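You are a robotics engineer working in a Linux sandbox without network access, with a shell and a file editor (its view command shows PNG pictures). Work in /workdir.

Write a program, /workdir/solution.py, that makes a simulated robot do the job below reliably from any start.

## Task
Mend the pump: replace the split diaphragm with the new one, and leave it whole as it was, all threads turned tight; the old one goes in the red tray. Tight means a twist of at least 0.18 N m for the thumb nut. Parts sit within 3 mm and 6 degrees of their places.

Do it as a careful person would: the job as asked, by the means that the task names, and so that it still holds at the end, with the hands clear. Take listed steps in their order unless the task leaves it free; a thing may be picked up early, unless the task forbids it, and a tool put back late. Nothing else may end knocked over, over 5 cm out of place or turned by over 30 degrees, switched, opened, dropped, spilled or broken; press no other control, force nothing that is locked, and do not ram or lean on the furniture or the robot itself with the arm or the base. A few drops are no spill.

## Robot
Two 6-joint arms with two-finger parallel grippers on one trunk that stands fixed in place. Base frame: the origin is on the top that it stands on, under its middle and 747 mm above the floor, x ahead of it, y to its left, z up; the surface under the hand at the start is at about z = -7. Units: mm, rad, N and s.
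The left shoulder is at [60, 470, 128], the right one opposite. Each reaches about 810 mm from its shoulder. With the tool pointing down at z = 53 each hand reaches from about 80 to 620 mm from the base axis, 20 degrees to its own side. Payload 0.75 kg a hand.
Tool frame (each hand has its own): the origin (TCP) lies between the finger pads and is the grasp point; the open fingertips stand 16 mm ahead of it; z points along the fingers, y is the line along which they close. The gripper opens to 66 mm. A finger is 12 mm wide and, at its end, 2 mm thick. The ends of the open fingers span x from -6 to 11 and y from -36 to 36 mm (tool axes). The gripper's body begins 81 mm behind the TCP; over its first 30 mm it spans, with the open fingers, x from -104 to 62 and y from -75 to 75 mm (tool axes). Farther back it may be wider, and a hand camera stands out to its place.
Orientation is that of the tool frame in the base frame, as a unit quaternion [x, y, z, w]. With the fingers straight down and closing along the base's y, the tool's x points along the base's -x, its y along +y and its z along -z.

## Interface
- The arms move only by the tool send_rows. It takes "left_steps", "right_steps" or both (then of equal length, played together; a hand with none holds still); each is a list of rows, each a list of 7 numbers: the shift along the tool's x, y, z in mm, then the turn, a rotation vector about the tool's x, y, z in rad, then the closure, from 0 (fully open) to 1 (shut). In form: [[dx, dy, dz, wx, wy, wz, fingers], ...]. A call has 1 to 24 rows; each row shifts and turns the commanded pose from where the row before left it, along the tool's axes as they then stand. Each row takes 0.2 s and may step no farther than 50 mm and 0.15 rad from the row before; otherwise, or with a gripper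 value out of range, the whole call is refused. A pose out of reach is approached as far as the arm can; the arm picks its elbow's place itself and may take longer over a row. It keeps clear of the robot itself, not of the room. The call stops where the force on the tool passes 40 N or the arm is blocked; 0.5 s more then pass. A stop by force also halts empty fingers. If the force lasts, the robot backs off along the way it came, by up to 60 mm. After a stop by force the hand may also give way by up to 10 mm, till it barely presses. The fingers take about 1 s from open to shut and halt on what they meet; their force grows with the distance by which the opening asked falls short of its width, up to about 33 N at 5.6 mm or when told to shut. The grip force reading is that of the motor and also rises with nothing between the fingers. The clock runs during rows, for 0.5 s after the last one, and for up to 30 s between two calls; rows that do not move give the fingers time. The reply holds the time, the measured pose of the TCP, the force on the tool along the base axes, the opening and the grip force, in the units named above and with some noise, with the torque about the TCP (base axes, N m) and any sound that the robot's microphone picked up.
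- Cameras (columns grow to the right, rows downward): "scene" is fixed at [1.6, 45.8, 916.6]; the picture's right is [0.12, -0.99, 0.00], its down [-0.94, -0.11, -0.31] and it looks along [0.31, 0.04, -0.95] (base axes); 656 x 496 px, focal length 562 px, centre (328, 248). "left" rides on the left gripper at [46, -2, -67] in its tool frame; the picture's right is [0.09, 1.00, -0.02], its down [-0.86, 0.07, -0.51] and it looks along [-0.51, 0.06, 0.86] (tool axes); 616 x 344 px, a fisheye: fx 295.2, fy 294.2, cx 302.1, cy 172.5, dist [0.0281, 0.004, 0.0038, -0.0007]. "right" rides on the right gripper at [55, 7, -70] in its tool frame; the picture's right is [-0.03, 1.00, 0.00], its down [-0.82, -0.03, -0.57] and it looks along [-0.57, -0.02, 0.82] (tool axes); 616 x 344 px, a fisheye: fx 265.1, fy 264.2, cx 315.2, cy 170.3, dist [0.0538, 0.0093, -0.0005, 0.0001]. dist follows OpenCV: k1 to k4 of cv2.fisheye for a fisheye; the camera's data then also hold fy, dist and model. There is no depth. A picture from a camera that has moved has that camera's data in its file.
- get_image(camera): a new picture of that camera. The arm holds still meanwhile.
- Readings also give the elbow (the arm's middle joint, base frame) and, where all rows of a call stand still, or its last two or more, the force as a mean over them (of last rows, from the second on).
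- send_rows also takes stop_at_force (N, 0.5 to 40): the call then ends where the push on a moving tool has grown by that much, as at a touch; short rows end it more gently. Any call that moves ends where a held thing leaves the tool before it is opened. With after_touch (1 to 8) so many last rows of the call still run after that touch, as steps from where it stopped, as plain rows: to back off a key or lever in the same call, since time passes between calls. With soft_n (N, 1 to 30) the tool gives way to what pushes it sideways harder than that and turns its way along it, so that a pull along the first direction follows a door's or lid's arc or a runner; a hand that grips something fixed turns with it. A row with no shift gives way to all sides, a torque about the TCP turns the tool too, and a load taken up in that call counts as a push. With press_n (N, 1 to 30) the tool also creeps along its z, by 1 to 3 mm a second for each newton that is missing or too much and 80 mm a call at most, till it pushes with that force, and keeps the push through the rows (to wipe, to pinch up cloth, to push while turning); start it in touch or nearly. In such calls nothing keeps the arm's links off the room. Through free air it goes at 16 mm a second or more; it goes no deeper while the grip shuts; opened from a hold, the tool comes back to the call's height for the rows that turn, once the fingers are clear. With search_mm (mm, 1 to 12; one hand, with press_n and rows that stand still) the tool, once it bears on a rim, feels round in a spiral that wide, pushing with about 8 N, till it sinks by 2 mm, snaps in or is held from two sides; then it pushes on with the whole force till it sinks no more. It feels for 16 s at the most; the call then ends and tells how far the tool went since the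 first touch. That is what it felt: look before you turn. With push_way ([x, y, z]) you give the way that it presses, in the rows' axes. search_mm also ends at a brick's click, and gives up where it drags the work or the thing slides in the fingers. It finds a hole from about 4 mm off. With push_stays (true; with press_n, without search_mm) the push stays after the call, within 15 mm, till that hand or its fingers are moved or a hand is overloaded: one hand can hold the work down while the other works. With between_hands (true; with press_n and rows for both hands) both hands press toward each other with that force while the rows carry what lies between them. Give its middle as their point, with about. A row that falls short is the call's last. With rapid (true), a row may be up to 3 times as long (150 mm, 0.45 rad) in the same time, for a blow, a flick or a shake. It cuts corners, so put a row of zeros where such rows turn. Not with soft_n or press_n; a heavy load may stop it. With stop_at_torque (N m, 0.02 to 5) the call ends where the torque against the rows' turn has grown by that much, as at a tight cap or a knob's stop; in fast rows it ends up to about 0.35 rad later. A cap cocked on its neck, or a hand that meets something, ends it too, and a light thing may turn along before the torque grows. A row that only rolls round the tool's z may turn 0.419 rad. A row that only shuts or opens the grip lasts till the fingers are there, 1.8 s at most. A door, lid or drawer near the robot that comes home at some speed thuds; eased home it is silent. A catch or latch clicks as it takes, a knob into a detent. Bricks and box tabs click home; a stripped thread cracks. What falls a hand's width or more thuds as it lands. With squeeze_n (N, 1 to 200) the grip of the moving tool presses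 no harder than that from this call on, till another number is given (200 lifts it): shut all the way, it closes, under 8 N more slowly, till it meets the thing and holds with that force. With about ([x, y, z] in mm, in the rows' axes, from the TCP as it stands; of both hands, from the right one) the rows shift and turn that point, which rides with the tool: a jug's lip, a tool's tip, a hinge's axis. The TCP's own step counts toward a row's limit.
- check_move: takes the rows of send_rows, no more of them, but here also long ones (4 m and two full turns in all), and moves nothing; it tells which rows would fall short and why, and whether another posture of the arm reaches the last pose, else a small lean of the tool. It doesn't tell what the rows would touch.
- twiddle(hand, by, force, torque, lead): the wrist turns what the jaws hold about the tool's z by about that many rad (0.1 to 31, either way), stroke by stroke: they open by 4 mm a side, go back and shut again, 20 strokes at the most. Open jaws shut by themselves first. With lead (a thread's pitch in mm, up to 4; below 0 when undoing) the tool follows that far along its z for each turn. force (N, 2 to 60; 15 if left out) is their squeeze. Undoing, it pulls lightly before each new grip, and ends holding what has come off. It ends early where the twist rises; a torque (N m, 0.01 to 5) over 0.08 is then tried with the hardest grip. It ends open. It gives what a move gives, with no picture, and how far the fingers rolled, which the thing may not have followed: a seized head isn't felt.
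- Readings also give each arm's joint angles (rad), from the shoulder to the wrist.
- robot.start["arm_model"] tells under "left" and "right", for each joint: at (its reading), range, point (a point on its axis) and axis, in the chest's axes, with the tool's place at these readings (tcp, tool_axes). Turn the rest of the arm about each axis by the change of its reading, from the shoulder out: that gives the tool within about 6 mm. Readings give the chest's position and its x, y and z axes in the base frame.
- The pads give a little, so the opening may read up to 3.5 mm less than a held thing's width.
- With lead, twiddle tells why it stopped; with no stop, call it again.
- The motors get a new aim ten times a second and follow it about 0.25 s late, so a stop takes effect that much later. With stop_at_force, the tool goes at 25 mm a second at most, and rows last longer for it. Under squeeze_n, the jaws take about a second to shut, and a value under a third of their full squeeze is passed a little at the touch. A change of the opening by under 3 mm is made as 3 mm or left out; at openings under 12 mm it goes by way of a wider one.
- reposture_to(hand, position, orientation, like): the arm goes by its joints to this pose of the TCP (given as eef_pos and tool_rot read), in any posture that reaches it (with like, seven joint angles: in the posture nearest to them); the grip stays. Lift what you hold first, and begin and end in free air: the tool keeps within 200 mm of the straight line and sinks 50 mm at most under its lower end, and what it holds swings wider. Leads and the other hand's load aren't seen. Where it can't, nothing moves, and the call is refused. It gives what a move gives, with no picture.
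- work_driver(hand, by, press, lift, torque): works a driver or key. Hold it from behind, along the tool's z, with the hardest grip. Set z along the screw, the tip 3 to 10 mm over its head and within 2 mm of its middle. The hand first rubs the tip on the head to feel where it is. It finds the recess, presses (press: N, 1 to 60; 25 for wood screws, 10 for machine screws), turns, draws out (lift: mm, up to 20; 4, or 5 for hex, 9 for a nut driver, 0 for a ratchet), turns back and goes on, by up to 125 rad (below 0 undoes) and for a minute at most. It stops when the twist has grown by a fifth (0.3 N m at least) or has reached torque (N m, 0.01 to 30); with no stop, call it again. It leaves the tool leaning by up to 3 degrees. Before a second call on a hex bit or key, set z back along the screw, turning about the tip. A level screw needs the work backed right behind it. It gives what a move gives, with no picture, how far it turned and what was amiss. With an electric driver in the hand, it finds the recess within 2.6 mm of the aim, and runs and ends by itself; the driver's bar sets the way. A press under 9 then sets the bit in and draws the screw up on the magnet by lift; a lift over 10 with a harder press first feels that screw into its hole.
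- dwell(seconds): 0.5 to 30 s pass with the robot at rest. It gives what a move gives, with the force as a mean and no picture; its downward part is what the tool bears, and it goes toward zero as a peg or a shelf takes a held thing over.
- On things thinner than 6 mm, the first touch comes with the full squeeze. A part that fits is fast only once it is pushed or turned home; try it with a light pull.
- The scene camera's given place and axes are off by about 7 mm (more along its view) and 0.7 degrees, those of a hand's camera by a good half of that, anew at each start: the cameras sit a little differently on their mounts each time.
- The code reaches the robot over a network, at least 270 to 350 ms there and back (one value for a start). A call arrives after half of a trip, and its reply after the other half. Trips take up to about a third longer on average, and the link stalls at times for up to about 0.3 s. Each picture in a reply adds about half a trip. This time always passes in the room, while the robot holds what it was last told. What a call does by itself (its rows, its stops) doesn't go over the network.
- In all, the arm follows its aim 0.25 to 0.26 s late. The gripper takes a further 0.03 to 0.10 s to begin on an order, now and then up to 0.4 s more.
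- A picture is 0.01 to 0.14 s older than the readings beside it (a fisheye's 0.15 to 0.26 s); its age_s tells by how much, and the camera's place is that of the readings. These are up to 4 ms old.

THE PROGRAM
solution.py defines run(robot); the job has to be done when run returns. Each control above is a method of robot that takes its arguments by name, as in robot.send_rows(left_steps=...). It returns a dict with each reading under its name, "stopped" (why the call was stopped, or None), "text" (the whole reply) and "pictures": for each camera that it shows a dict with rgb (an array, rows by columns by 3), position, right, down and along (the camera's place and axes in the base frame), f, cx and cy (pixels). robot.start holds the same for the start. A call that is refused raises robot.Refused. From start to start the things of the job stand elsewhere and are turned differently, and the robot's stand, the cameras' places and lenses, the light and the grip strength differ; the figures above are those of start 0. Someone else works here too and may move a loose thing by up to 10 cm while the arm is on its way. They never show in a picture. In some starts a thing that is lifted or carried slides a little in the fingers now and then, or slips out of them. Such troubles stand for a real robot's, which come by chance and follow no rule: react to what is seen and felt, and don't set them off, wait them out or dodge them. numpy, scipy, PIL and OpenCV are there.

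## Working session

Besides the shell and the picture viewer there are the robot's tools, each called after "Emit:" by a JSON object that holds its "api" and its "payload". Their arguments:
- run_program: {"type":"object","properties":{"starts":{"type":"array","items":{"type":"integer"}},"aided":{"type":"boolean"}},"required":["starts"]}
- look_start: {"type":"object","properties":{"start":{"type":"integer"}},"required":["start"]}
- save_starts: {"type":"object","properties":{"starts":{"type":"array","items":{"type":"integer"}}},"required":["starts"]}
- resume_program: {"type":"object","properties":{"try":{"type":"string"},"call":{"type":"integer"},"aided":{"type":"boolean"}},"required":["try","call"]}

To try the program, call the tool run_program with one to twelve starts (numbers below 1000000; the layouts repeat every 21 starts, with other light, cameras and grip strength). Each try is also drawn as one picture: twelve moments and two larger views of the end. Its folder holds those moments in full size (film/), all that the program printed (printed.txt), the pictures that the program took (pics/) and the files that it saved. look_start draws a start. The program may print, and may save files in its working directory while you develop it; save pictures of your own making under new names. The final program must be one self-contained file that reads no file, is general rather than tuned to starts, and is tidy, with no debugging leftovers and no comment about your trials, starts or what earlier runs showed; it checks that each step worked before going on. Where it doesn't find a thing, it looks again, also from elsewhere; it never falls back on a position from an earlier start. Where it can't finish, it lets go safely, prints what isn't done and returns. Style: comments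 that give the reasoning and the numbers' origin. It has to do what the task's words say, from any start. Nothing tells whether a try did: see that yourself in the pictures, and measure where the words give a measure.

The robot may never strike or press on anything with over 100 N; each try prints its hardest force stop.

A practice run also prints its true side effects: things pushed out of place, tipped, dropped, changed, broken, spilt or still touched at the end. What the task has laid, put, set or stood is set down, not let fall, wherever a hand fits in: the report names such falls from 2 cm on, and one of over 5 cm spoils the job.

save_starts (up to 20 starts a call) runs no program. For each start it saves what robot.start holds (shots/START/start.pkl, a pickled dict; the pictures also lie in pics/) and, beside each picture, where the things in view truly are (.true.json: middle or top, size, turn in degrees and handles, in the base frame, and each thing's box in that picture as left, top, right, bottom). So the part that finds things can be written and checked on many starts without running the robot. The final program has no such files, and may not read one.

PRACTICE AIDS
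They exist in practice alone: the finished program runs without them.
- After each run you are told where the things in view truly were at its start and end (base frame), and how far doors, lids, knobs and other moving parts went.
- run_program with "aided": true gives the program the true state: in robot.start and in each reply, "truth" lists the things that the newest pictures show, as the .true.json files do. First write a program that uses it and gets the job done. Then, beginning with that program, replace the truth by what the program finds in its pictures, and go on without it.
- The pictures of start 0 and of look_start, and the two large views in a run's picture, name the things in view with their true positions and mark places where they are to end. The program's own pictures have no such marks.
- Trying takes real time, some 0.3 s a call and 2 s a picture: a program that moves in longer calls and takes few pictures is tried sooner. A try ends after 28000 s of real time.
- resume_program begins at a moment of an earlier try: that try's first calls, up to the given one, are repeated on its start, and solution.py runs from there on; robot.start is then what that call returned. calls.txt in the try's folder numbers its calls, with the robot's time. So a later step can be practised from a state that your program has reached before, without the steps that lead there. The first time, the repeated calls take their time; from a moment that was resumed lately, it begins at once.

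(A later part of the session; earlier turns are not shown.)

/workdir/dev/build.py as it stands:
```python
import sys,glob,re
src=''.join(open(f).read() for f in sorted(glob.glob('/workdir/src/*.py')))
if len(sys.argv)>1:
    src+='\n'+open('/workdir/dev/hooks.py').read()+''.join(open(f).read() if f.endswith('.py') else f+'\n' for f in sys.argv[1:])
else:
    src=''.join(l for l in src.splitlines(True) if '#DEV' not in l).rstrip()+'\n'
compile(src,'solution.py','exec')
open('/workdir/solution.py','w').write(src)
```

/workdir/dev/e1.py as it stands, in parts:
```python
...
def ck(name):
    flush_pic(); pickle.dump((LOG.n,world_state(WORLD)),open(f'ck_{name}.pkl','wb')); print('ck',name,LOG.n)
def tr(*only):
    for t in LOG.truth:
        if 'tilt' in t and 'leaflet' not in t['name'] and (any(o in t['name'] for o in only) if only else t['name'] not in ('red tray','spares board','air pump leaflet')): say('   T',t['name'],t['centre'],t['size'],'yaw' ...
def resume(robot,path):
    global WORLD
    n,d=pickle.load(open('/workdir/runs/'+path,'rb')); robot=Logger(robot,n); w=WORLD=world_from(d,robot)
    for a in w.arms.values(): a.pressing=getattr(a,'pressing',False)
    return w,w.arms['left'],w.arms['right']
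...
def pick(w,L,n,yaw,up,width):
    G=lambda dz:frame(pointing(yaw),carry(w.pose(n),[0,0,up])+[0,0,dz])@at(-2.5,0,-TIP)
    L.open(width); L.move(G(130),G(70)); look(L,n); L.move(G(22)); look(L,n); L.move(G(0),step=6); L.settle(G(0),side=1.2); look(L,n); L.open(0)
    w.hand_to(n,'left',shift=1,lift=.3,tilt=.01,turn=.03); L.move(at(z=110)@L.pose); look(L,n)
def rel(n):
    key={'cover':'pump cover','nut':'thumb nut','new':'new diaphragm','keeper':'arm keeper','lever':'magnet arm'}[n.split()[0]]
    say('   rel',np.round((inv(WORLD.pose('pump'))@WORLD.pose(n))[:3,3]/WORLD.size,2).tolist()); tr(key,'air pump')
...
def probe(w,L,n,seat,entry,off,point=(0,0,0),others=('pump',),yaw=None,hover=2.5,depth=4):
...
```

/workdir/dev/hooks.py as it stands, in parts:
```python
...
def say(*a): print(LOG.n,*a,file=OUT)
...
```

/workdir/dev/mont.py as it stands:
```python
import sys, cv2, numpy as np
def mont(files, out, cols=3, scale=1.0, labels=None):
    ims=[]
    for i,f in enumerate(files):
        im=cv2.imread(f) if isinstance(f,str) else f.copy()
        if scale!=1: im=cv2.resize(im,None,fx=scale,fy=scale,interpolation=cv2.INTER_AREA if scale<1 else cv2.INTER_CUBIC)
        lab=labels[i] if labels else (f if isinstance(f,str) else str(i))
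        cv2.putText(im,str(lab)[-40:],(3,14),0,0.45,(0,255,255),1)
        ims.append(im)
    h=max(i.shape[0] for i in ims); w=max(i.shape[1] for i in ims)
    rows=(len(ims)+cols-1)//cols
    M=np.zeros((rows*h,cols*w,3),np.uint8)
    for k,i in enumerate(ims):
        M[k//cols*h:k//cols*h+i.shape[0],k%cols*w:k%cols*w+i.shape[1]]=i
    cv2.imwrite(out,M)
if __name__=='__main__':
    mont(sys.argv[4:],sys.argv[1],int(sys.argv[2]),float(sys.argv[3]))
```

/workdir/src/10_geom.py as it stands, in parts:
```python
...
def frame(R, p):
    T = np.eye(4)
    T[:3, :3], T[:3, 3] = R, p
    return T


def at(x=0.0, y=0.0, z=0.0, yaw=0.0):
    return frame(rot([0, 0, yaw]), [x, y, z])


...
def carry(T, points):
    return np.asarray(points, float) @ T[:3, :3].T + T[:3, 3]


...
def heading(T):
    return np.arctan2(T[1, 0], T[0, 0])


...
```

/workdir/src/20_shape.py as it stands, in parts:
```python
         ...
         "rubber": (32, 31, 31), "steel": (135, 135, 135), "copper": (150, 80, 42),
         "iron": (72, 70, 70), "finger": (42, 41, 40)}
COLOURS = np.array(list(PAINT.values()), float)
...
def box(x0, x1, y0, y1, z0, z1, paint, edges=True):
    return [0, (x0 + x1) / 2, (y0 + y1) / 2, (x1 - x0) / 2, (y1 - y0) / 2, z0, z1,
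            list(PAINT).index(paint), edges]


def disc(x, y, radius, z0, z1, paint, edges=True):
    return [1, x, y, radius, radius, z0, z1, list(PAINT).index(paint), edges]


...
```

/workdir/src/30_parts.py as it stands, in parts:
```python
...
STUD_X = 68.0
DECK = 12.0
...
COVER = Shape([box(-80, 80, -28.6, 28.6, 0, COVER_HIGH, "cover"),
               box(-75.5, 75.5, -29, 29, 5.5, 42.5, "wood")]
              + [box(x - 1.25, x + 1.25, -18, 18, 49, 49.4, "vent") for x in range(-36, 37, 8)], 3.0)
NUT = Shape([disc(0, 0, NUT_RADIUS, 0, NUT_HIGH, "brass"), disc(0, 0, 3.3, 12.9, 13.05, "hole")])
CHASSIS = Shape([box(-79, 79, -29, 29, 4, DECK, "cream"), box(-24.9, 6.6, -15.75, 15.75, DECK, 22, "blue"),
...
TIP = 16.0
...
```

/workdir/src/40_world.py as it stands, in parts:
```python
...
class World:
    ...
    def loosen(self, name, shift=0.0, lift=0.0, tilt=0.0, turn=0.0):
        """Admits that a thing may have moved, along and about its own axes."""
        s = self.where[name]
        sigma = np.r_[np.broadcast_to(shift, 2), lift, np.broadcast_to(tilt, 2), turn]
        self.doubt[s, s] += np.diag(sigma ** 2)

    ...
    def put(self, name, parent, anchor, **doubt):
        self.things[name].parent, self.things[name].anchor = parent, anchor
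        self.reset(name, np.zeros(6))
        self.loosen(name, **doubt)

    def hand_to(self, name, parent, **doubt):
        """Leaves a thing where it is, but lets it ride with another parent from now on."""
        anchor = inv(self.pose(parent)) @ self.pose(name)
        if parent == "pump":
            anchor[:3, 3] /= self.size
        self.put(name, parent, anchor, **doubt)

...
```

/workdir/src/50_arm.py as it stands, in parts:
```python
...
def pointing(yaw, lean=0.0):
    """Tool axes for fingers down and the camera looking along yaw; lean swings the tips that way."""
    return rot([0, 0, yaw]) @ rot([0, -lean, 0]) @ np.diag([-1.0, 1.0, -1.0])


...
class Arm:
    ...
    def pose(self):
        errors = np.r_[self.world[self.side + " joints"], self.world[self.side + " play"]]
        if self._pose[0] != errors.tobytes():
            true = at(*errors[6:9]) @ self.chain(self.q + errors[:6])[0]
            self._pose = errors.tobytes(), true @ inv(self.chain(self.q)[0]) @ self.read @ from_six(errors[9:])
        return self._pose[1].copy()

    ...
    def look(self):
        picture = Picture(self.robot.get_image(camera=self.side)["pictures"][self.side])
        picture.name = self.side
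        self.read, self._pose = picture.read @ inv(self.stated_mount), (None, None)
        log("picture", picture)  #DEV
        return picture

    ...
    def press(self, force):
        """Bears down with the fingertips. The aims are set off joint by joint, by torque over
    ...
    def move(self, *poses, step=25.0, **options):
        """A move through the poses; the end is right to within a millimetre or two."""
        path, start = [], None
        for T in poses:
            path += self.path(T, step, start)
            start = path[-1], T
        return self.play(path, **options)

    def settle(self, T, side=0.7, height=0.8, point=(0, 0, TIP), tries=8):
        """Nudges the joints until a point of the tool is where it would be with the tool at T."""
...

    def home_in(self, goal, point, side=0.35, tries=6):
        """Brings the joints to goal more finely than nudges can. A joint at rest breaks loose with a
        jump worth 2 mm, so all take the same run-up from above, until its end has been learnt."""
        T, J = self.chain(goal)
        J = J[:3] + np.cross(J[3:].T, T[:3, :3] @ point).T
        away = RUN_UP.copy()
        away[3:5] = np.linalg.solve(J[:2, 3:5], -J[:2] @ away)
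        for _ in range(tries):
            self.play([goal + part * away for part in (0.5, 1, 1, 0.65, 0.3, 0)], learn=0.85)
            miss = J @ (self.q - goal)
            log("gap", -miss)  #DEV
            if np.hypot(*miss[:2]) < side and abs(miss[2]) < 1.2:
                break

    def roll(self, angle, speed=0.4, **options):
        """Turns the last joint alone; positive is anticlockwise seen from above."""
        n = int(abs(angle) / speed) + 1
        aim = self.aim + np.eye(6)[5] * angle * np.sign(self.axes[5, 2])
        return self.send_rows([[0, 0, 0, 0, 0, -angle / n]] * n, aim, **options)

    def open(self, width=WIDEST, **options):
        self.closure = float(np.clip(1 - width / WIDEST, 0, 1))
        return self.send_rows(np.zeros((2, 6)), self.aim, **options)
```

View /workdir/view/a.jpg

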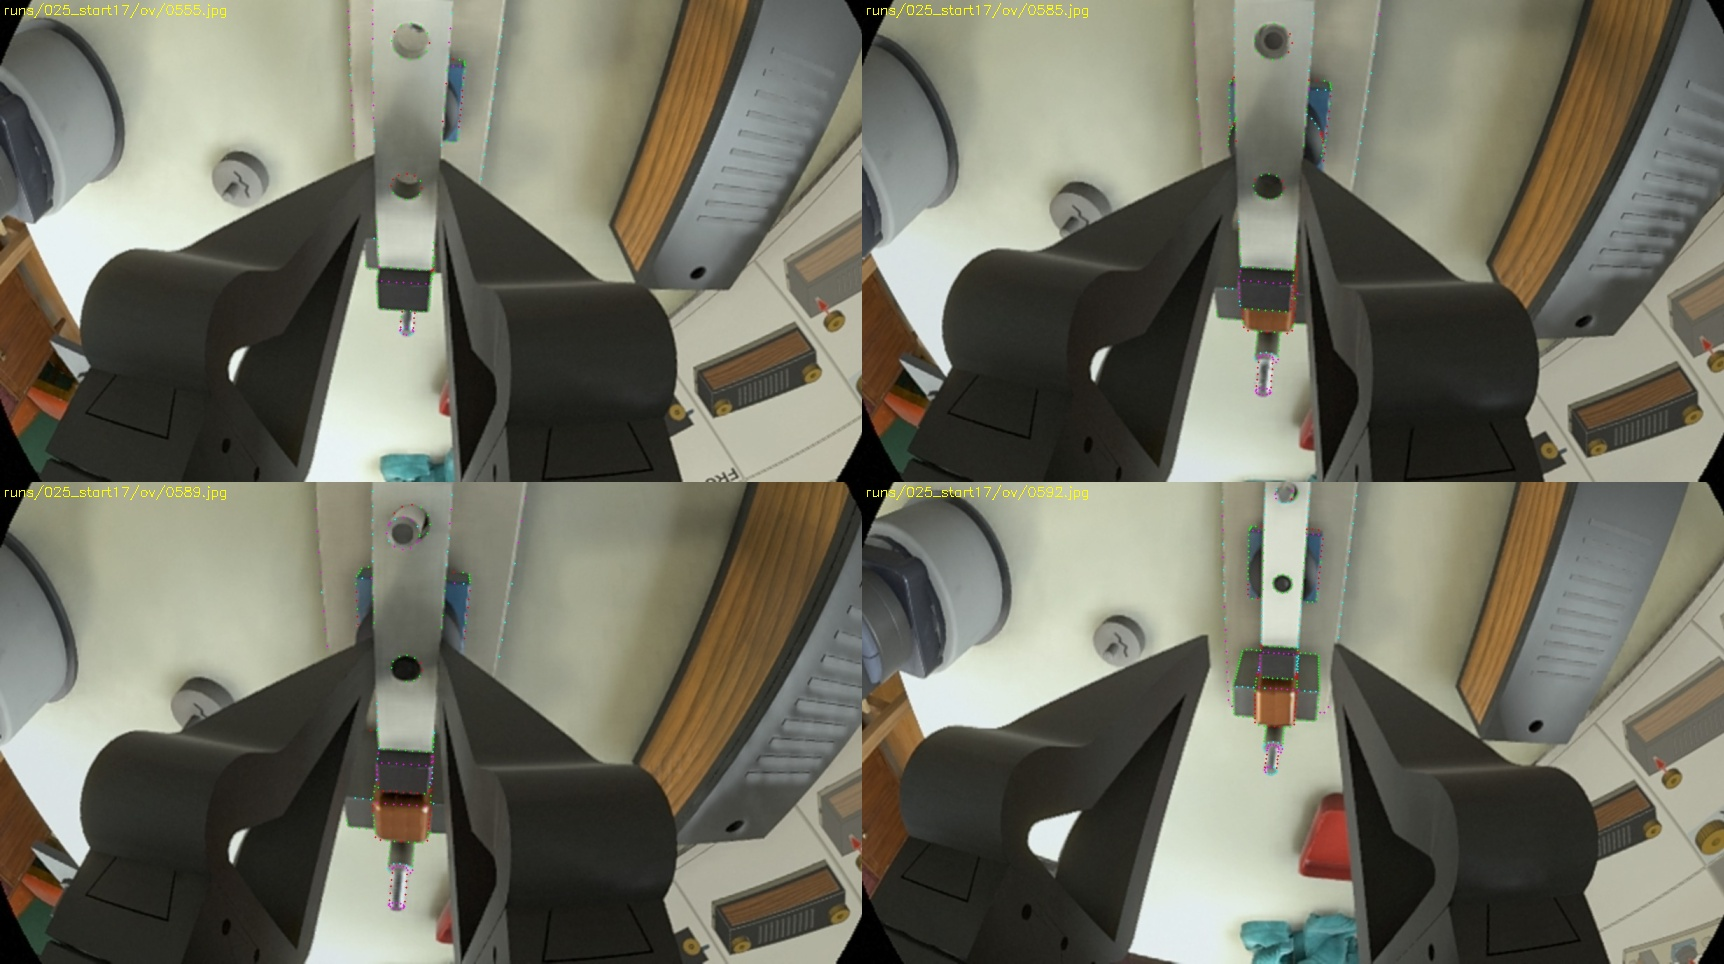

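```bash
cd /workdir && sed -i 's/learn=0.85/learn=0.4/; s/side=0.35, tries=6/side=0.5, tries=6/' src/50_arm.py && cat > dev/e2.py <<'E'
def run(robot):
    w,L,R=resume(robot,'025_start17/ck_done.pkl'); s=w.size
    L.move(at(z=40)@L.pose); yaw=heading(w.pose('pump'))
    n='keeper'
    pick(w,L,n,yaw,3,36); ck('keeper'); tr('keeper')
    L.move(frame(pointing(yaw),carry(w.pose('pump'),[-45,0,130]))); look(L,n,'pump','lever')
    L.move(frame(pointing(yaw),carry(w.pose('pump'),[-45,0,95]))); look(L,n,'pump','lever'); ck('over')
    for off in ((0,3),(0,2),(0,1.2),(0,0)):
        d,G=probe(w,L,n,(-45,0,42),10.4,off,(0,0,0),('pump','lever'))
        for f in (5,): L.press(f); rel(n)
        L.press(0)
    ck('in')
    for f in (5,10,15,20,25):
        r=L.press(f); look(L,'pump',n); rel(n)
        if 'heard' in r['text']: break
    L.press(0); ck('down'); L.open(34); w.hand_to(n,'pump',shift=1,lift=2,tilt=.03); L.move(at(z=70)@L.pose); look(L,'pump',n); rel(n); ck('kdone')
    n='cover'; L.move(at(z=50)@L.pose)
    pick(w,L,n,heading(w.pose(n)),49*s-16,66); ck('cover'); tr('cover')
    L.move(frame(pointing(yaw),carry(w.pose('pump'),[0,60,150]))); look(L,n,'pump')
    L.move(frame(pointing(yaw),carry(w.pose('pump'),[0,0,140]))); look(L,n,'pump'); ck('cover2')
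    for off in ((0,4),(0,2.5),(0,0)):
        d,G=probe(w,L,n,(0,0,12),12.5,off,(0,0,49*s),(),0,hover=3,depth=6)
    ck('cin')
    for dz in (4,-1):
        L.move(G(dz),step=3,learn=0); w.loosen(n,shift=(.3,.05),lift=.3,tilt=(.005,.05)); look(L,n); rel(n)
    L.open(); w.hand_to(n,'pump',shift=1,lift=2,tilt=.03); L.move(at(z=90)@L.pose); look(L,n,'pump'); rel(n); ck('done')
E
python3 dev/build.py dev/e1.py dev/e2.py
```

```text
(no output)
```

Emit:
{"api": "resume_program", "payload": {"try": "025_start17", "call": 592, "aided": true}}

```text
start 17: the program ran to its end; ended at 1176 s after 108 calls; force stops 0; side effects: none; picture: runs/026_start17/film.png
truly, at the start (base frame, mm): air pump middle [215.0, 65.0, 35.0], turned -72.0 degrees; pump cover middle [217.0, 59.0, 36.0], turned -72.0 degrees; new diaphragm middle [313.0, 370.0, 9.0], turned -102.0 degrees; thumb nut middle [195.0, 127.0, 68.0], turned -72.0 degrees; thumb nut middle [239.0, -8.0, 69.0], turned -131.0 degrees; scrap top [356.0, -136.0, 1.0], turned -80.0 degrees; red tray middle [356.0, -136.0, 8.0], turned -80.0 degrees; spares board middle [251.0, 265.0, 2.0], turned -19.0 degrees; air pump leaflet middle [548.0, 44.0, 130.0], turned -96.0 degrees; teal t-shirt middle [432.0, -432.0, 33.0], its own corners (two of the hem, then the upper outer ends) [[459.0, -491.0, -1.0], [410.0, -443.0, -1.0], [439.0, -326.0, -1.0], [470.0, -407.0, -1.0]], the middle of its top edge [453.0, -416.0, 74.0], 17% lying open
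truly, at the end (base frame, mm): air pump middle [212.0, 69.0, 35.0], turned -73.0 degrees; pump cover middle [216.0, 59.0, 50.0], turned -73.0 degrees; thumb nut middle [130.0, 199.0, 4.0], turned -178.0 degrees; thumb nut middle [130.0, 259.0, 4.0], turned -66.0 degrees; split diaphragm middle [135.0, -10.0, 9.0], turned -74.0 degrees; scrap top [356.0, -136.0, 1.0], turned -80.0 degrees; teal t-shirt middle [432.0, -432.0, 33.0], its own corners (two of the hem, then the upper outer ends) [[459.0, -491.0, -1.0], [410.0, -443.0, -1.0], [439.0, -326.0, -1.0], [470.0, -407.0, -1.0]], the middle of its top edge [453.0, -416.0, 74.0], 17% lying open; spares board middle [251.0, 265.0, 2.0], turned -19.0 degrees; red tray middle [356.0, -136.0, 8.0], turned -80.0 degrees; air pump leaflet middle [548.0, 44.0, 130.0], turned -96.0 degrees
ck keeper 605
ck over 609
ck in 646
ck down 653
ck kdone 656
ck cover 667
ck cover2 671
ck cin 693
ck done 700
```

```bash
cd /workdir && awk '$1>=605 && $1<=656' runs/026_start17/out.txt | grep -E 'rel |PROBE|SUNK|heard' | cut -c1-170; awk '$1>=657' runs/026_start17/out.txt | grep -E 'rel |PROBE|SUNK|heard|see| T ' | sed -E 's/lead.*//; s/\[[0-9.]+, [0-9.]+, [0-9.]+\] yaw/yaw/' | cut -c1-170;  python3 dev/mont.py view/a.jpg 2 0.7 runs/026_start17/ov/0609.jpg runs/026_start17/ov/0656.jpg runs/026_start17/ov/0671.jpg runs/026_start17/ov/0700.jpg
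```

```text
612    rel [-43.42, 2.85, 54.16]
614    rel [-44.68, 3.38, 55.07]
614 PROBE (0, 3) 32.45357766300793
615    rel [-44.84, 3.15, 51.53]
616    rel [-44.94, 3.15, 51.59]
616 SUNK -0.842326167856406
617    rel [-44.79, 3.02, 51.49]
621    rel [-45.13, 1.71, 54.39]
623    rel [-44.46, 1.96, 54.26]
623 PROBE (0, 2) 32.49325908643109
624    rel [-44.5, 1.64, 50.96]
625    rel [-44.82, 1.58, 51.06]
625 SUNK -1.3932174640283108
626    rel [-44.29, 1.1, 50.49]
629    rel [-43.96, 1.36, 53.98]
632    rel [-44.39, 1.41, 54.31]
632 PROBE (0, 1.2) 32.520990084231535
633    rel [-44.8, 1.64, 51.23]
634    rel [-45.02, 1.68, 51.12]
634 SUNK -1.3363263597642643
635    rel [-44.67, 1.31, 50.84]
639    rel [-45.16, 0.05, 54.26]
642    rel [-44.73, -0.02, 54.39]
642 PROBE (0, 0) 32.63863166017141
643    rel [-44.92, -0.05, 49.96]
644    rel [-44.84, 0.01, 49.82]
644 SUNK -2.682694666464471
645    rel [-44.68, -0.2, 49.59]
648    rel [-45.54, -0.35, 45.38]
650    rel [-47.22, -0.19, 42.33]
651 1099.9s l send_rows {'left_steps': 5} [202.  105.3  57.4] F [ 2.5 -6.5 20.1] M [-0.17, -0.09, 0.0] w 15.2 33.2  ['heard: snap']
652    rel [-46.73, -0.07, 41.19]
656    rel [-45.94, -0.17, 40.35]
660    see cover 0.93 |u| 1.2 at [345.4 118.8  -4. ] yaw -73.4 tilt 0.4 in table [345.4 118.8   0.5] s 1.041 | err [ 1.2 -1.2 -1.3] tilt 0 yaw -73.0
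662    see cover 0.91 |u| 0.9 at [345.3 118.8  -4. ] yaw -73.4 tilt 0.4 in table [345.3 118.8   0.6] s 1.041 | err [ 1.1 -1.2 -1.3] tilt 0 yaw -73.0
664    see cover 0.92 |u| 1.0 at [345.3 118.8  -4. ] yaw -73.3 tilt 0.4 in table [345.3 118.8   0.6] s 1.041 | err [ 1.1 -1.1 -1.2] tilt 0 yaw -73.0
667    see cover 0.90 |u| 1.1 at [343.1 120.9 104.3] yaw -73.3 tilt 0.5 in left [ 1.4  0.3 51. ] s 1.041 | err [ 0.1 -0.3 -1. ] tilt 0 yaw -73.0
667    T pump cover [343.0, 121.0, 131.0] yaw -73.0 tilt 0 [105.0, 157.0]
669    see cover 0.94 |u| 0.3 at [274.8  78.4  93.5] yaw -73.4 tilt 0.8 in left [ 1.4  0.3 51. ] s 1.041 | err [ 0.5 -0.5 -1.8] tilt 1 yaw -73.0
669    see pump 0.00 |u| 0.3 at [215.5  60.7  -4.6] yaw -73.5 tilt 0.0 in table [215.5  60.7   0. ] s 1.041 | err [ 1.7 -2.3 -2.9] tilt 0 yaw -73.0
671    see cover 0.94 |u| 0.2 at [216.4  61.8  82.6] yaw -73.4 tilt 0.8 in left [ 1.5  0.3 51. ] s 1.041 | err [ 0.  -0.2 -1.7] tilt 1 yaw -73.0
671    see pump 0.00 |u| 0.2 at [215.5  60.7  -4.6] yaw -73.5 tilt 0.0 in table [215.5  60.7   0. ] s 1.041 | err [ 1.7 -2.3 -2.9] tilt 0 yaw -73.0
674    see cover 0.93 |u| 0.1 at [220.3  61.1  25.4] yaw -73.3 tilt 0.4 in left [ 1.5  0.3 51. ] s 1.041 | err [ 0.2  0.2 -0.9] tilt 1 yaw -73.0
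674    rel [1.03, 4.54, 28.78]
674    T air pump [212.0, 69.0, 35.0] yaw -73.0 tilt 0 [-2.0, 72.0]
674    T pump cover [220.0, 61.0, 52.0] yaw -73.0 tilt 1 [26.0, 79.0]
678    see cover 0.94 |u| 0.1 at [219.3  61.2  24.8] yaw -73.5 tilt 0.4 in left [ 1.5  0.3 51. ] s 1.041 | err [ 0.2  0.3 -1.5] tilt 0 yaw -73.0
678    rel [0.64, 3.65, 28.19]
678    T air pump [212.0, 69.0, 35.0] yaw -73.0 tilt 0 [-2.0, 72.0]
678    T pump cover [219.0, 61.0, 52.0] yaw -73.0 tilt 0 [26.0, 78.0]
678 PROBE (0, 4) -0.023192869343173356
679    rel [0.48, 3.58, 25.94]
679    T air pump [212.0, 69.0, 35.0] yaw -73.0 tilt 0 [-2.0, 72.0]
679    T pump cover [219.0, 62.0, 50.0] yaw -73.0 tilt 0 [24.0, 75.0]
680    see cover 0.94 |u| 0.4 at [219.1  61.9  22.5] yaw -73.5 tilt 0.1 in left [ 1.6  0.3 51. ] s 1.041 | err [ 0.  -0.2 -1.8] tilt 0 yaw -73.0
680    rel [-0.04, 3.65, 26.02]
680    T air pump [212.0, 69.0, 35.0] yaw -73.0 tilt 0 [-2.0, 72.0]
680    T pump cover [219.0, 62.0, 50.0] yaw -73.0 tilt 0 [24.0, 75.0]
680 SUNK 1.5858880844975545
683    see cover 0.94 |u| 0.1 at [218.7  61.9  23.4] yaw -73.5 tilt 0.2 in left [ 1.6  0.3 51. ] s 1.041 | err [ 0.7 -0.1 -1.9] tilt 0 yaw -73.0
683    rel [-0.16, 3.3, 26.88]
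683    T air pump [212.0, 69.0, 35.0] yaw -73.0 tilt 0 [-2.0, 72.0]
683    T pump cover [218.0, 62.0, 51.0] yaw -73.0 tilt 0 [25.0, 77.0]
685    see cover 0.94 |u| 0.1 at [218.1  61.   23.2] yaw -73.5 tilt 0.3 in left [ 1.6  0.3 51. ] s 1.041 | err [-0.   0.1 -2.1] tilt 0 yaw -73.0
685    rel [0.5, 2.45, 26.67]
685    T air pump [212.0, 69.0, 35.0] yaw -73.0 tilt 0 [-2.0, 72.0]
685    T pump cover [218.0, 61.0, 51.0] yaw -73.0 tilt 0 [25.0, 76.0]
685 PROBE (0, 2.5) 0.04127937115770774
686    rel [0.59, 2.4, 25.84]
686    T air pump [212.0, 69.0, 35.0] yaw -73.0 tilt 0 [-2.0, 72.0]
686    T pump cover [218.0, 61.0, 50.0] yaw -73.0 tilt 0 [24.0, 75.0]
687    see cover 0.94 |u| 0.5 at [218.1  61.2  22.2] yaw -73.5 tilt 0.2 in left [ 1.8  0.3 51. ] s 1.041 | err [ 0.   0.1 -2. ] tilt 0 yaw -73.0
687    rel [0.34, 2.54, 25.74]
687    T air pump [212.0, 69.0, 35.0] yaw -73.0 tilt 0 [-2.0, 72.0]
687    T pump cover [218.0, 61.0, 50.0] yaw -73.0 tilt 0 [24.0, 75.0]
687 SUNK 1.2873929797986463
689    see cover 0.94 |u| 0.2 at [215.5  60.5  24.1] yaw -73.5 tilt 0.2 in left [ 1.8  0.3 51. ] s 1.041 | err [ 0.5 -0.4 -1.1] tilt 0 yaw -73.0
689    rel [0.21, -0.04, 27.57]
689    T air pump [212.0, 69.0, 35.0] yaw -73.0 tilt 0 [-2.0, 72.0]
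689    T pump cover [215.0, 61.0, 51.0] yaw -73.0 tilt 0 [25.0, 77.0]
691    see cover 0.95 |u| 0.1 at [215.5  60.5  24.1] yaw -73.5 tilt 0.4 in left [ 1.8  0.3 51. ] s 1.041 | err [ 0.4 -0.4 -1.1] tilt 0 yaw -73.0
691    rel [0.21, -0.02, 27.56]
691    T air pump [212.0, 69.0, 35.0] yaw -73.0 tilt 0 [-2.0, 72.0]
691    T pump cover [215.0, 61.0, 51.0] yaw -73.0 tilt 0 [25.0, 77.0]
691 PROBE (0, 0) 0.061576463180927986
692    rel [0.25, -0.03, 25.85]
692    T air pump [212.0, 69.0, 35.0] yaw -73.0 tilt 0 [-2.0, 72.0]
692    T pump cover [215.0, 61.0, 50.0] yaw -73.0 tilt 0 [24.0, 75.0]
693    see cover 0.94 |u| 0.6 at [215.7  60.7  22.3] yaw -73.4 tilt 0.2 in left [ 2.   0.3 51. ] s 1.041 | err [ 0.6 -0.3 -2. ] tilt 0 yaw -73.0
693    rel [0.06, 0.17, 25.82]
693    T air pump [212.0, 69.0, 35.0] yaw -73.0 tilt 0 [-2.0, 72.0]
693    T pump cover [215.0, 61.0, 50.0] yaw -73.0 tilt 0 [24.0, 75.0]
693 SUNK 1.3782377722027164
695    see cover 0.92 |u| 1.6 at [216.4  59.   22.4] yaw -73.4 tilt 0.3 in left [ 2.5  0.3 51.1] s 1.041 | err [ 0.3 -0.  -1.9] tilt 0 yaw -73.0
695    rel [1.89, 0.37, 25.91]
695    T air pump [212.0, 69.0, 35.0] yaw -73.0 tilt 0 [-2.0, 72.0]
695    T pump cover [216.0, 59.0, 50.0] yaw -73.0 tilt 0 [24.0, 75.0]
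697    see cover 0.91 |u| 2.2 at [216.2  58.7  22.2] yaw -73.4 tilt 0.2 in left [ 3.2  0.3 51. ] s 1.041 | err [ 0.1 -0.2 -2.1] tilt 0 yaw -73.0
697    rel [2.07, 0.12, 25.66]
697    T air pump [212.0, 69.0, 35.0] yaw -73.0 tilt 0 [-2.0, 72.0]
697    T pump cover [216.0, 59.0, 50.0] yaw -73.0 tilt 0 [24.0, 75.0]
700    see cover 1.00 |u| 0.6 at [215.7  59.1  22.5] yaw -73.5 tilt 0.4 in pump [ 1.8 -0.2 27. ] s 1.041 | err [-0.3 -0.1 -1.8] tilt 0 yaw -73.0
700    see pump 0.00 |u| 0.6 at [215.3  60.8  -4.6] yaw -73.6 tilt 0.0 in table [215.3  60.8   0. ] s 1.041 | err [ 1.6 -2.2 -2.9] tilt 0 yaw -73.0
700    rel [1.71, -0.16, 25.97]
700    T air pump [212.0, 69.0, 35.0] yaw -73.0 tilt 0 [-2.0, 72.0]
700    T pump cover [216.0, 59.0, 50.0] yaw -73.0 tilt 0 [24.0, 75.0]
```

View /workdir/view/a.jpg

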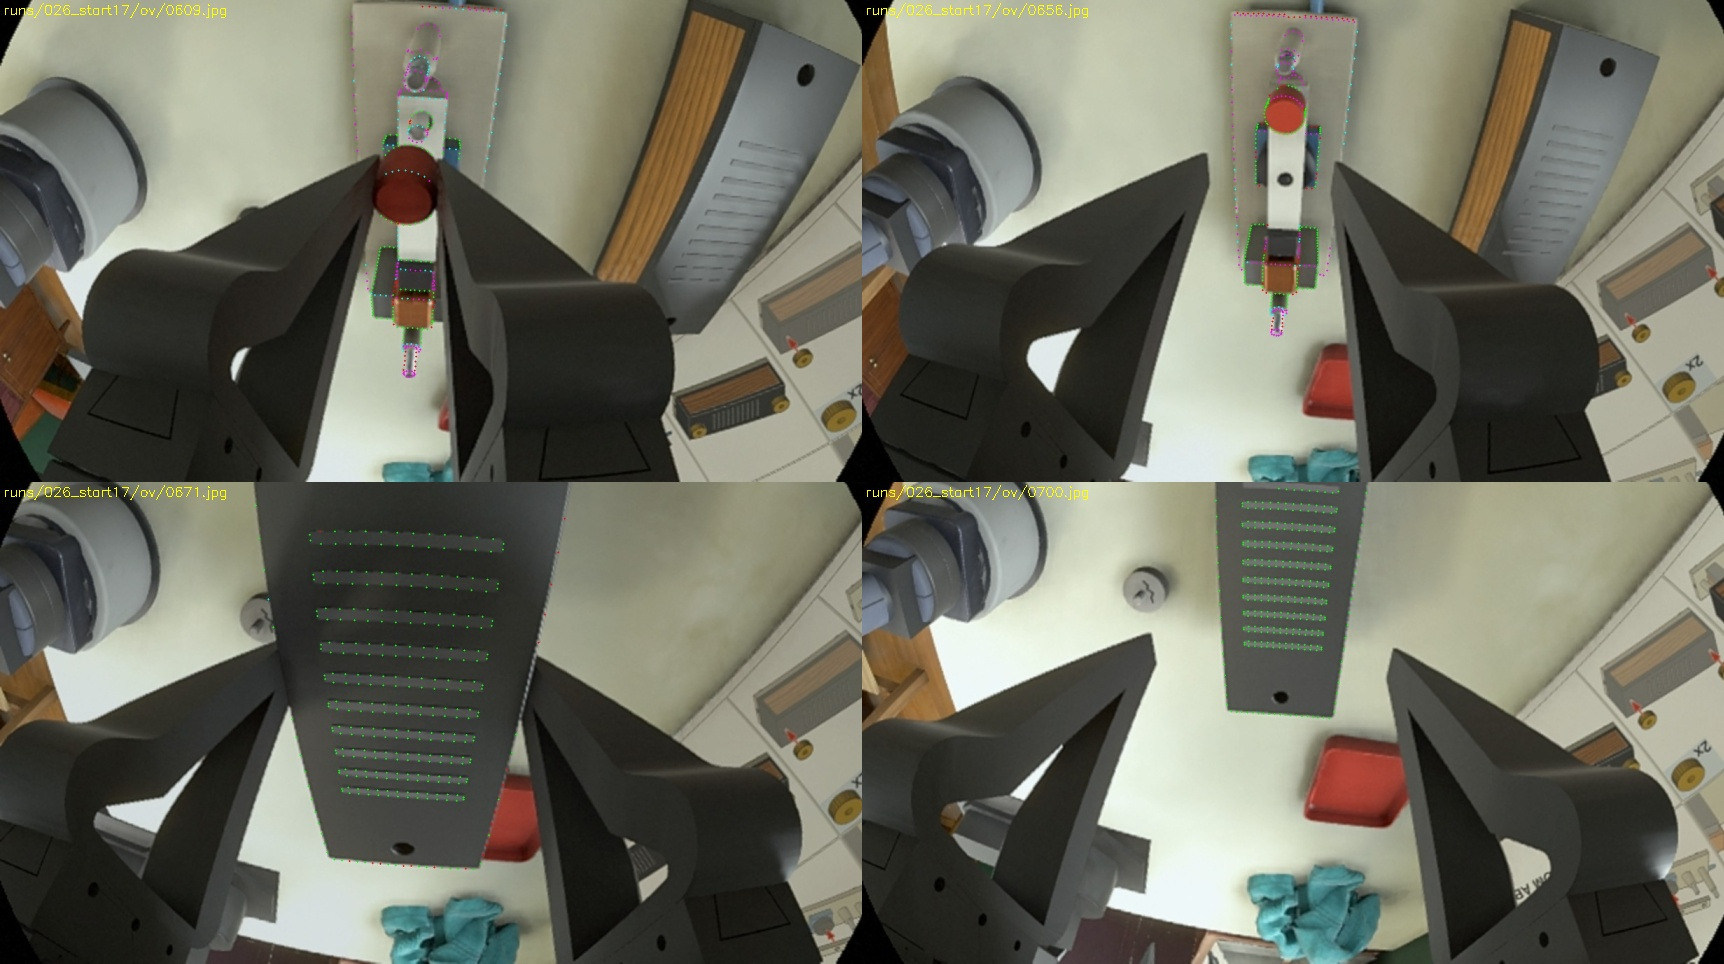

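```bash
cd /workdir && sed -n '/^def run/,$p' runs/010_start17/solution.py | cut -c1-240; grep -B1 -A14 'def unscrew\|def nut_off' runs/010_start17/solution.py | cut -c1-240; awk '$1>=28 && $1<=60' runs/010_start17/out.txt | grep -vE 'miss' | cut -c1-200 | head -60
```

```text
def run(robot):
    w,L,R=resume(robot,'008_start17/ck_a8.pkl'); n='nut a'
    w.hand_to(n,'left',shift=.5,lift=.5,tilt=.02); L.move(at(z=25)@L.pose,step=8); look(L,n,'cover')
    put_down(w,L,n,at(130,200,w.table,heading(w.pose(n))),40)
    n='nut b'
    N=w.pose(n); az=np.arctan2(*(N[:2,3]-L.pivots[0,:2])[::-1])
    G=lambda a,dz=0:frame(pointing(az+a),w.pose(n)[:3,3]+[0,0,TIP+3+dz])
    L.move(G(-2.8,45),G(-2.8,18)); look(L,'cover',n); L.move(G(-2.8),step=5)
    for i in range(6):
        L.settle(G(-2.8)); L.open(0); r=L.roll(5.6); w.loosen('pump',shift=2,turn=.03); w.loosen(n,lift=1,shift=.1); look(L,'cover',n); tr('nut')
        if i<5: L.open(36); L.roll(-5.6)
    w.hand_to(n,'left',shift=.5,lift=.5,tilt=.02); L.move(at(z=25)@L.pose,step=8); look(L,n,'cover'); tr()
    put_down(w,L,n,at(130,260,w.table,heading(w.pose(n))-1),40)
    ck('nuts')
    n='cover'; G=lambda dz:w.pose(n)@frame(pointing(0),[0,0,49*w.size+dz])
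    L.open(); L.move(G(70)); look(L,n); L.move(G(22)); look(L,n); L.settle(G(21)); L.move(G(0),step=5); L.settle(G(0)); look(L,n); L.open(0)
    w.hand_to(n,'left',shift=1,lift=.5,tilt=.02,turn=.01); look(L,n); tr()
    for dz in (10,20,50): L.move(at(z=dz)@L.pose,step=5); w.loosen(n,shift=.5,lift=.5,tilt=.03,turn=.01); look(L,n); tr()
    put_down(w,L,n,at(345,120,w.table,heading(w.pose(n))),66)
    ck('cover')
    mid=carry(w.pose('pump'),[0,0,30]); yaw=heading(w.pose('pump'))
    for x,dy,dist,lean,roll in ((0,1.57,170,0,0),(-30,1.57,150,.5,0),(30,1.57,150,.5,0),(0,1.57,160,-.3,0),(-20,0.6,160,0,0),(-20,0,160,.3,0),(0,0,160,-.3,0),(0,-.7,160,0,0),(-30,-1.57,150,.5,0),(30,-1.57,150,.5,0),(-20,-1.57,150,-.2,0),(0,
        try: L.move(view(L,carry(w.pose('pump'),[x,0,30]),yaw+dy,dist,lean,roll)); look(L,'pump')
        except Failed as e: say(e)
    tr(); ck('open')
```

```bash
cd /workdir && python3 - <<'E'
s=open('src/30_parts.py').read()
s=s.replace('''               box(-75.5, 75.5, -29, 29, 5.5, 42.5, "wood")]
''','''               box(-75.5, 75.5, -29, 29, 5.5, 42.5, "wood")]
              + [disc(x, 0, 3.7, 48.9, 49.05, "black") for x in (-STUD_X, STUD_X)]
''')
open('src/30_parts.py','w').write(s)
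s=open('src/20_shape.py').read()
s=s.replace('"finger": (42, 41, 40)','"black": (12, 12, 12)')
open('src/20_shape.py','w').write(s)
E
cat > dev/e2.py <<'E'
def run(robot):
    w,L,R=resume(robot,'026_start17/ck_kdone.pkl'); s=w.size
    w.loosen('pump',shift=2,turn=.02); w.put('keeper','pump',at(-45,0,42),lift=1); w.put('lever','pump',at(-9,0,34),shift=.5,turn=.02)
    yaw=heading(w.pose('pump')); L.open()
    for x,z in ((-45,110),(0,100),(0,140)):
        L.move(frame(pointing(yaw),carry(w.pose('pump'),[x,0,z]))); look(L,'pump','keeper','lever','new')
    n='cover'
    pick(w,L,n,heading(w.pose(n)),49*s-16,66); ck('cover')
    L.move(frame(pointing(yaw),carry(w.pose('pump'),[0,0,140]))); look(L,n); ck('cover2')
    for off in ((0,2),(0,1.2),(0,0),(1.2,0),(-1.2,0)):
        d,G=probe(w,L,n,(0,0,12),13.8,off,(0,0,49*s),(),0,hover=3,depth=5)
        if d<-3: break
    ck('cin')
    for dz in (4,-1):
        L.move(G(dz),step=3,learn=0); w.loosen(n,shift=(.3,.05),lift=.3,tilt=(.005,.05)); look(L,n); rel(n)
    L.open(); w.put(n,'pump',at(z=DECK),shift=.5,lift=.5,turn=.007); w.loosen('pump',shift=1.5,turn=.01); L.move(at(z=90)@L.pose); look(L,n,'pump'); rel(n); ck('closed')
    n='nut a'
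    az=np.arctan2(*(carry(w.pose('pump'),[-68*s,0,0])[:2]-L.pivots[0,:2])[::-1]); az2=np.arctan2(*(w.pose(n)[:2,3]-L.pivots[0,:2])[::-1])
    G=lambda dz:frame(pointing(az2+2.6),w.pose(n)[:3,3]+[0,0,TIP+3+dz])
    L.open(40); L.move(G(130),G(70)); look(L,n); L.move(G(22)); look(L,n); L.move(G(0),step=6); L.settle(G(0)); look(L,n); L.open(0)
    w.hand_to(n,'left',shift=1,lift=.3,tilt=.01); L.move(at(z=110)@L.pose); look(L,n)
    L.move(frame(pointing(az+2.6),carry(w.pose('pump'),[-68*s,0,115]))); look(L,n,'cover','pump'); ck('nut')
    for off in ((0,3),(0,2),(0,1.2),(0,0)):
        d,G=probe(w,L,n,(-68,0,61),9.5,off,(0,0,0),('cover','pump'),depth=6)
    ck('on'); L.press(3); rel(n)
    r=L.roll(-5.3,stop_at_torque=.1); w.loosen('pump',shift=2,turn=.03); look(L,'cover',n); rel(n); L.press(0)
    L.open(36); w.put(n,'pump',at(-68,0,65),lift=2,shift=.3,tilt=.02); look(L,'cover',n); rel(n); ck('first')
    G=lambda a,dz=0:frame(pointing(az+a),w.pose(n)[:3,3]+[0,0,TIP+3+dz])
    L.roll(5.4)
    for i in range(8):
        L.settle(G(2.8)); L.open(0); r=L.roll(-5.6,speed=.24,stop_at_torque=.08); say('q',L.q*1000,L.aim*1000); w.loosen('pump',shift=2,turn=.05); w.loosen(n,lift=1,shift=.1); look(L,'cover',n); rel(n); ck(f's{i}')
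        if r['stopped']: break
        L.open(36); L.roll(5.6)
    for i in range(6):
        L.roll(-.03); say('q',L.q*1000,L.aim*1000); w.loosen('pump',shift=2,turn=.05); look(L,'cover',n)
E
python3 dev/build.py dev/e1.py dev/e2.py
```

```text
(no output)
```

Emit:
{"api": "resume_program", "payload": {"try": "026_start17", "call": 656, "aided": true}}

```text
start 17: the program ran to its end; ended at 1375 s after 147 calls; force stops 0; side effects: ap nut is still touched; picture: runs/027_start17/film.png
truly, at the start (base frame, mm): air pump middle [215.0, 65.0, 35.0], turned -72.0 degrees; pump cover middle [217.0, 59.0, 36.0], turned -72.0 degrees; new diaphragm middle [313.0, 370.0, 9.0], turned -102.0 degrees; thumb nut middle [195.0, 127.0, 68.0], turned -72.0 degrees; thumb nut middle [239.0, -8.0, 69.0], turned -131.0 degrees; scrap top [356.0, -136.0, 1.0], turned -80.0 degrees; red tray middle [356.0, -136.0, 8.0], turned -80.0 degrees; spares board middle [251.0, 265.0, 2.0], turned -19.0 degrees; air pump leaflet middle [548.0, 44.0, 130.0], turned -96.0 degrees; teal t-shirt middle [432.0, -432.0, 33.0], its own corners (two of the hem, then the upper outer ends) [[459.0, -491.0, -1.0], [410.0, -443.0, -1.0], [439.0, -326.0, -1.0], [470.0, -407.0, -1.0]], the middle of its top edge [453.0, -416.0, 74.0], 17% lying open
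truly, at the end (base frame, mm): air pump middle [208.0, 72.0, 35.0], turned -81.0 degrees; pump cover middle [210.0, 64.0, 36.0], turned -81.0 degrees; thumb nut middle [198.0, 135.0, 68.0], turned 52.0 degrees; thumb nut middle [130.0, 259.0, 4.0], turned -66.0 degrees; split diaphragm middle [135.0, -10.0, 9.0], turned -74.0 degrees; scrap top [356.0, -136.0, 1.0], turned -80.0 degrees; spares board middle [251.0, 265.0, 2.0], turned -19.0 degrees; teal t-shirt middle [432.0, -432.0, 33.0], its own corners (two of the hem, then the upper outer ends) [[459.0, -491.0, -1.0], [410.0, -443.0, -1.0], [439.0, -326.0, -1.0], [470.0, -407.0, -1.0]], the middle of its top edge [453.0, -416.0, 74.0], 17% lying open; red tray middle [356.0, -136.0, 8.0], turned -80.0 degrees; air pump leaflet middle [548.0, 44.0, 130.0], turned -96.0 degrees
ck cover 673
ck cover2 675
ck cin 683
ck closed 690
ck nut 708
ck on 739
ck first 745
ck s0 752
ck s1 760
ck s2 766
ck s3 772
ck s4 779
ck s5 784
ck s6 791
```

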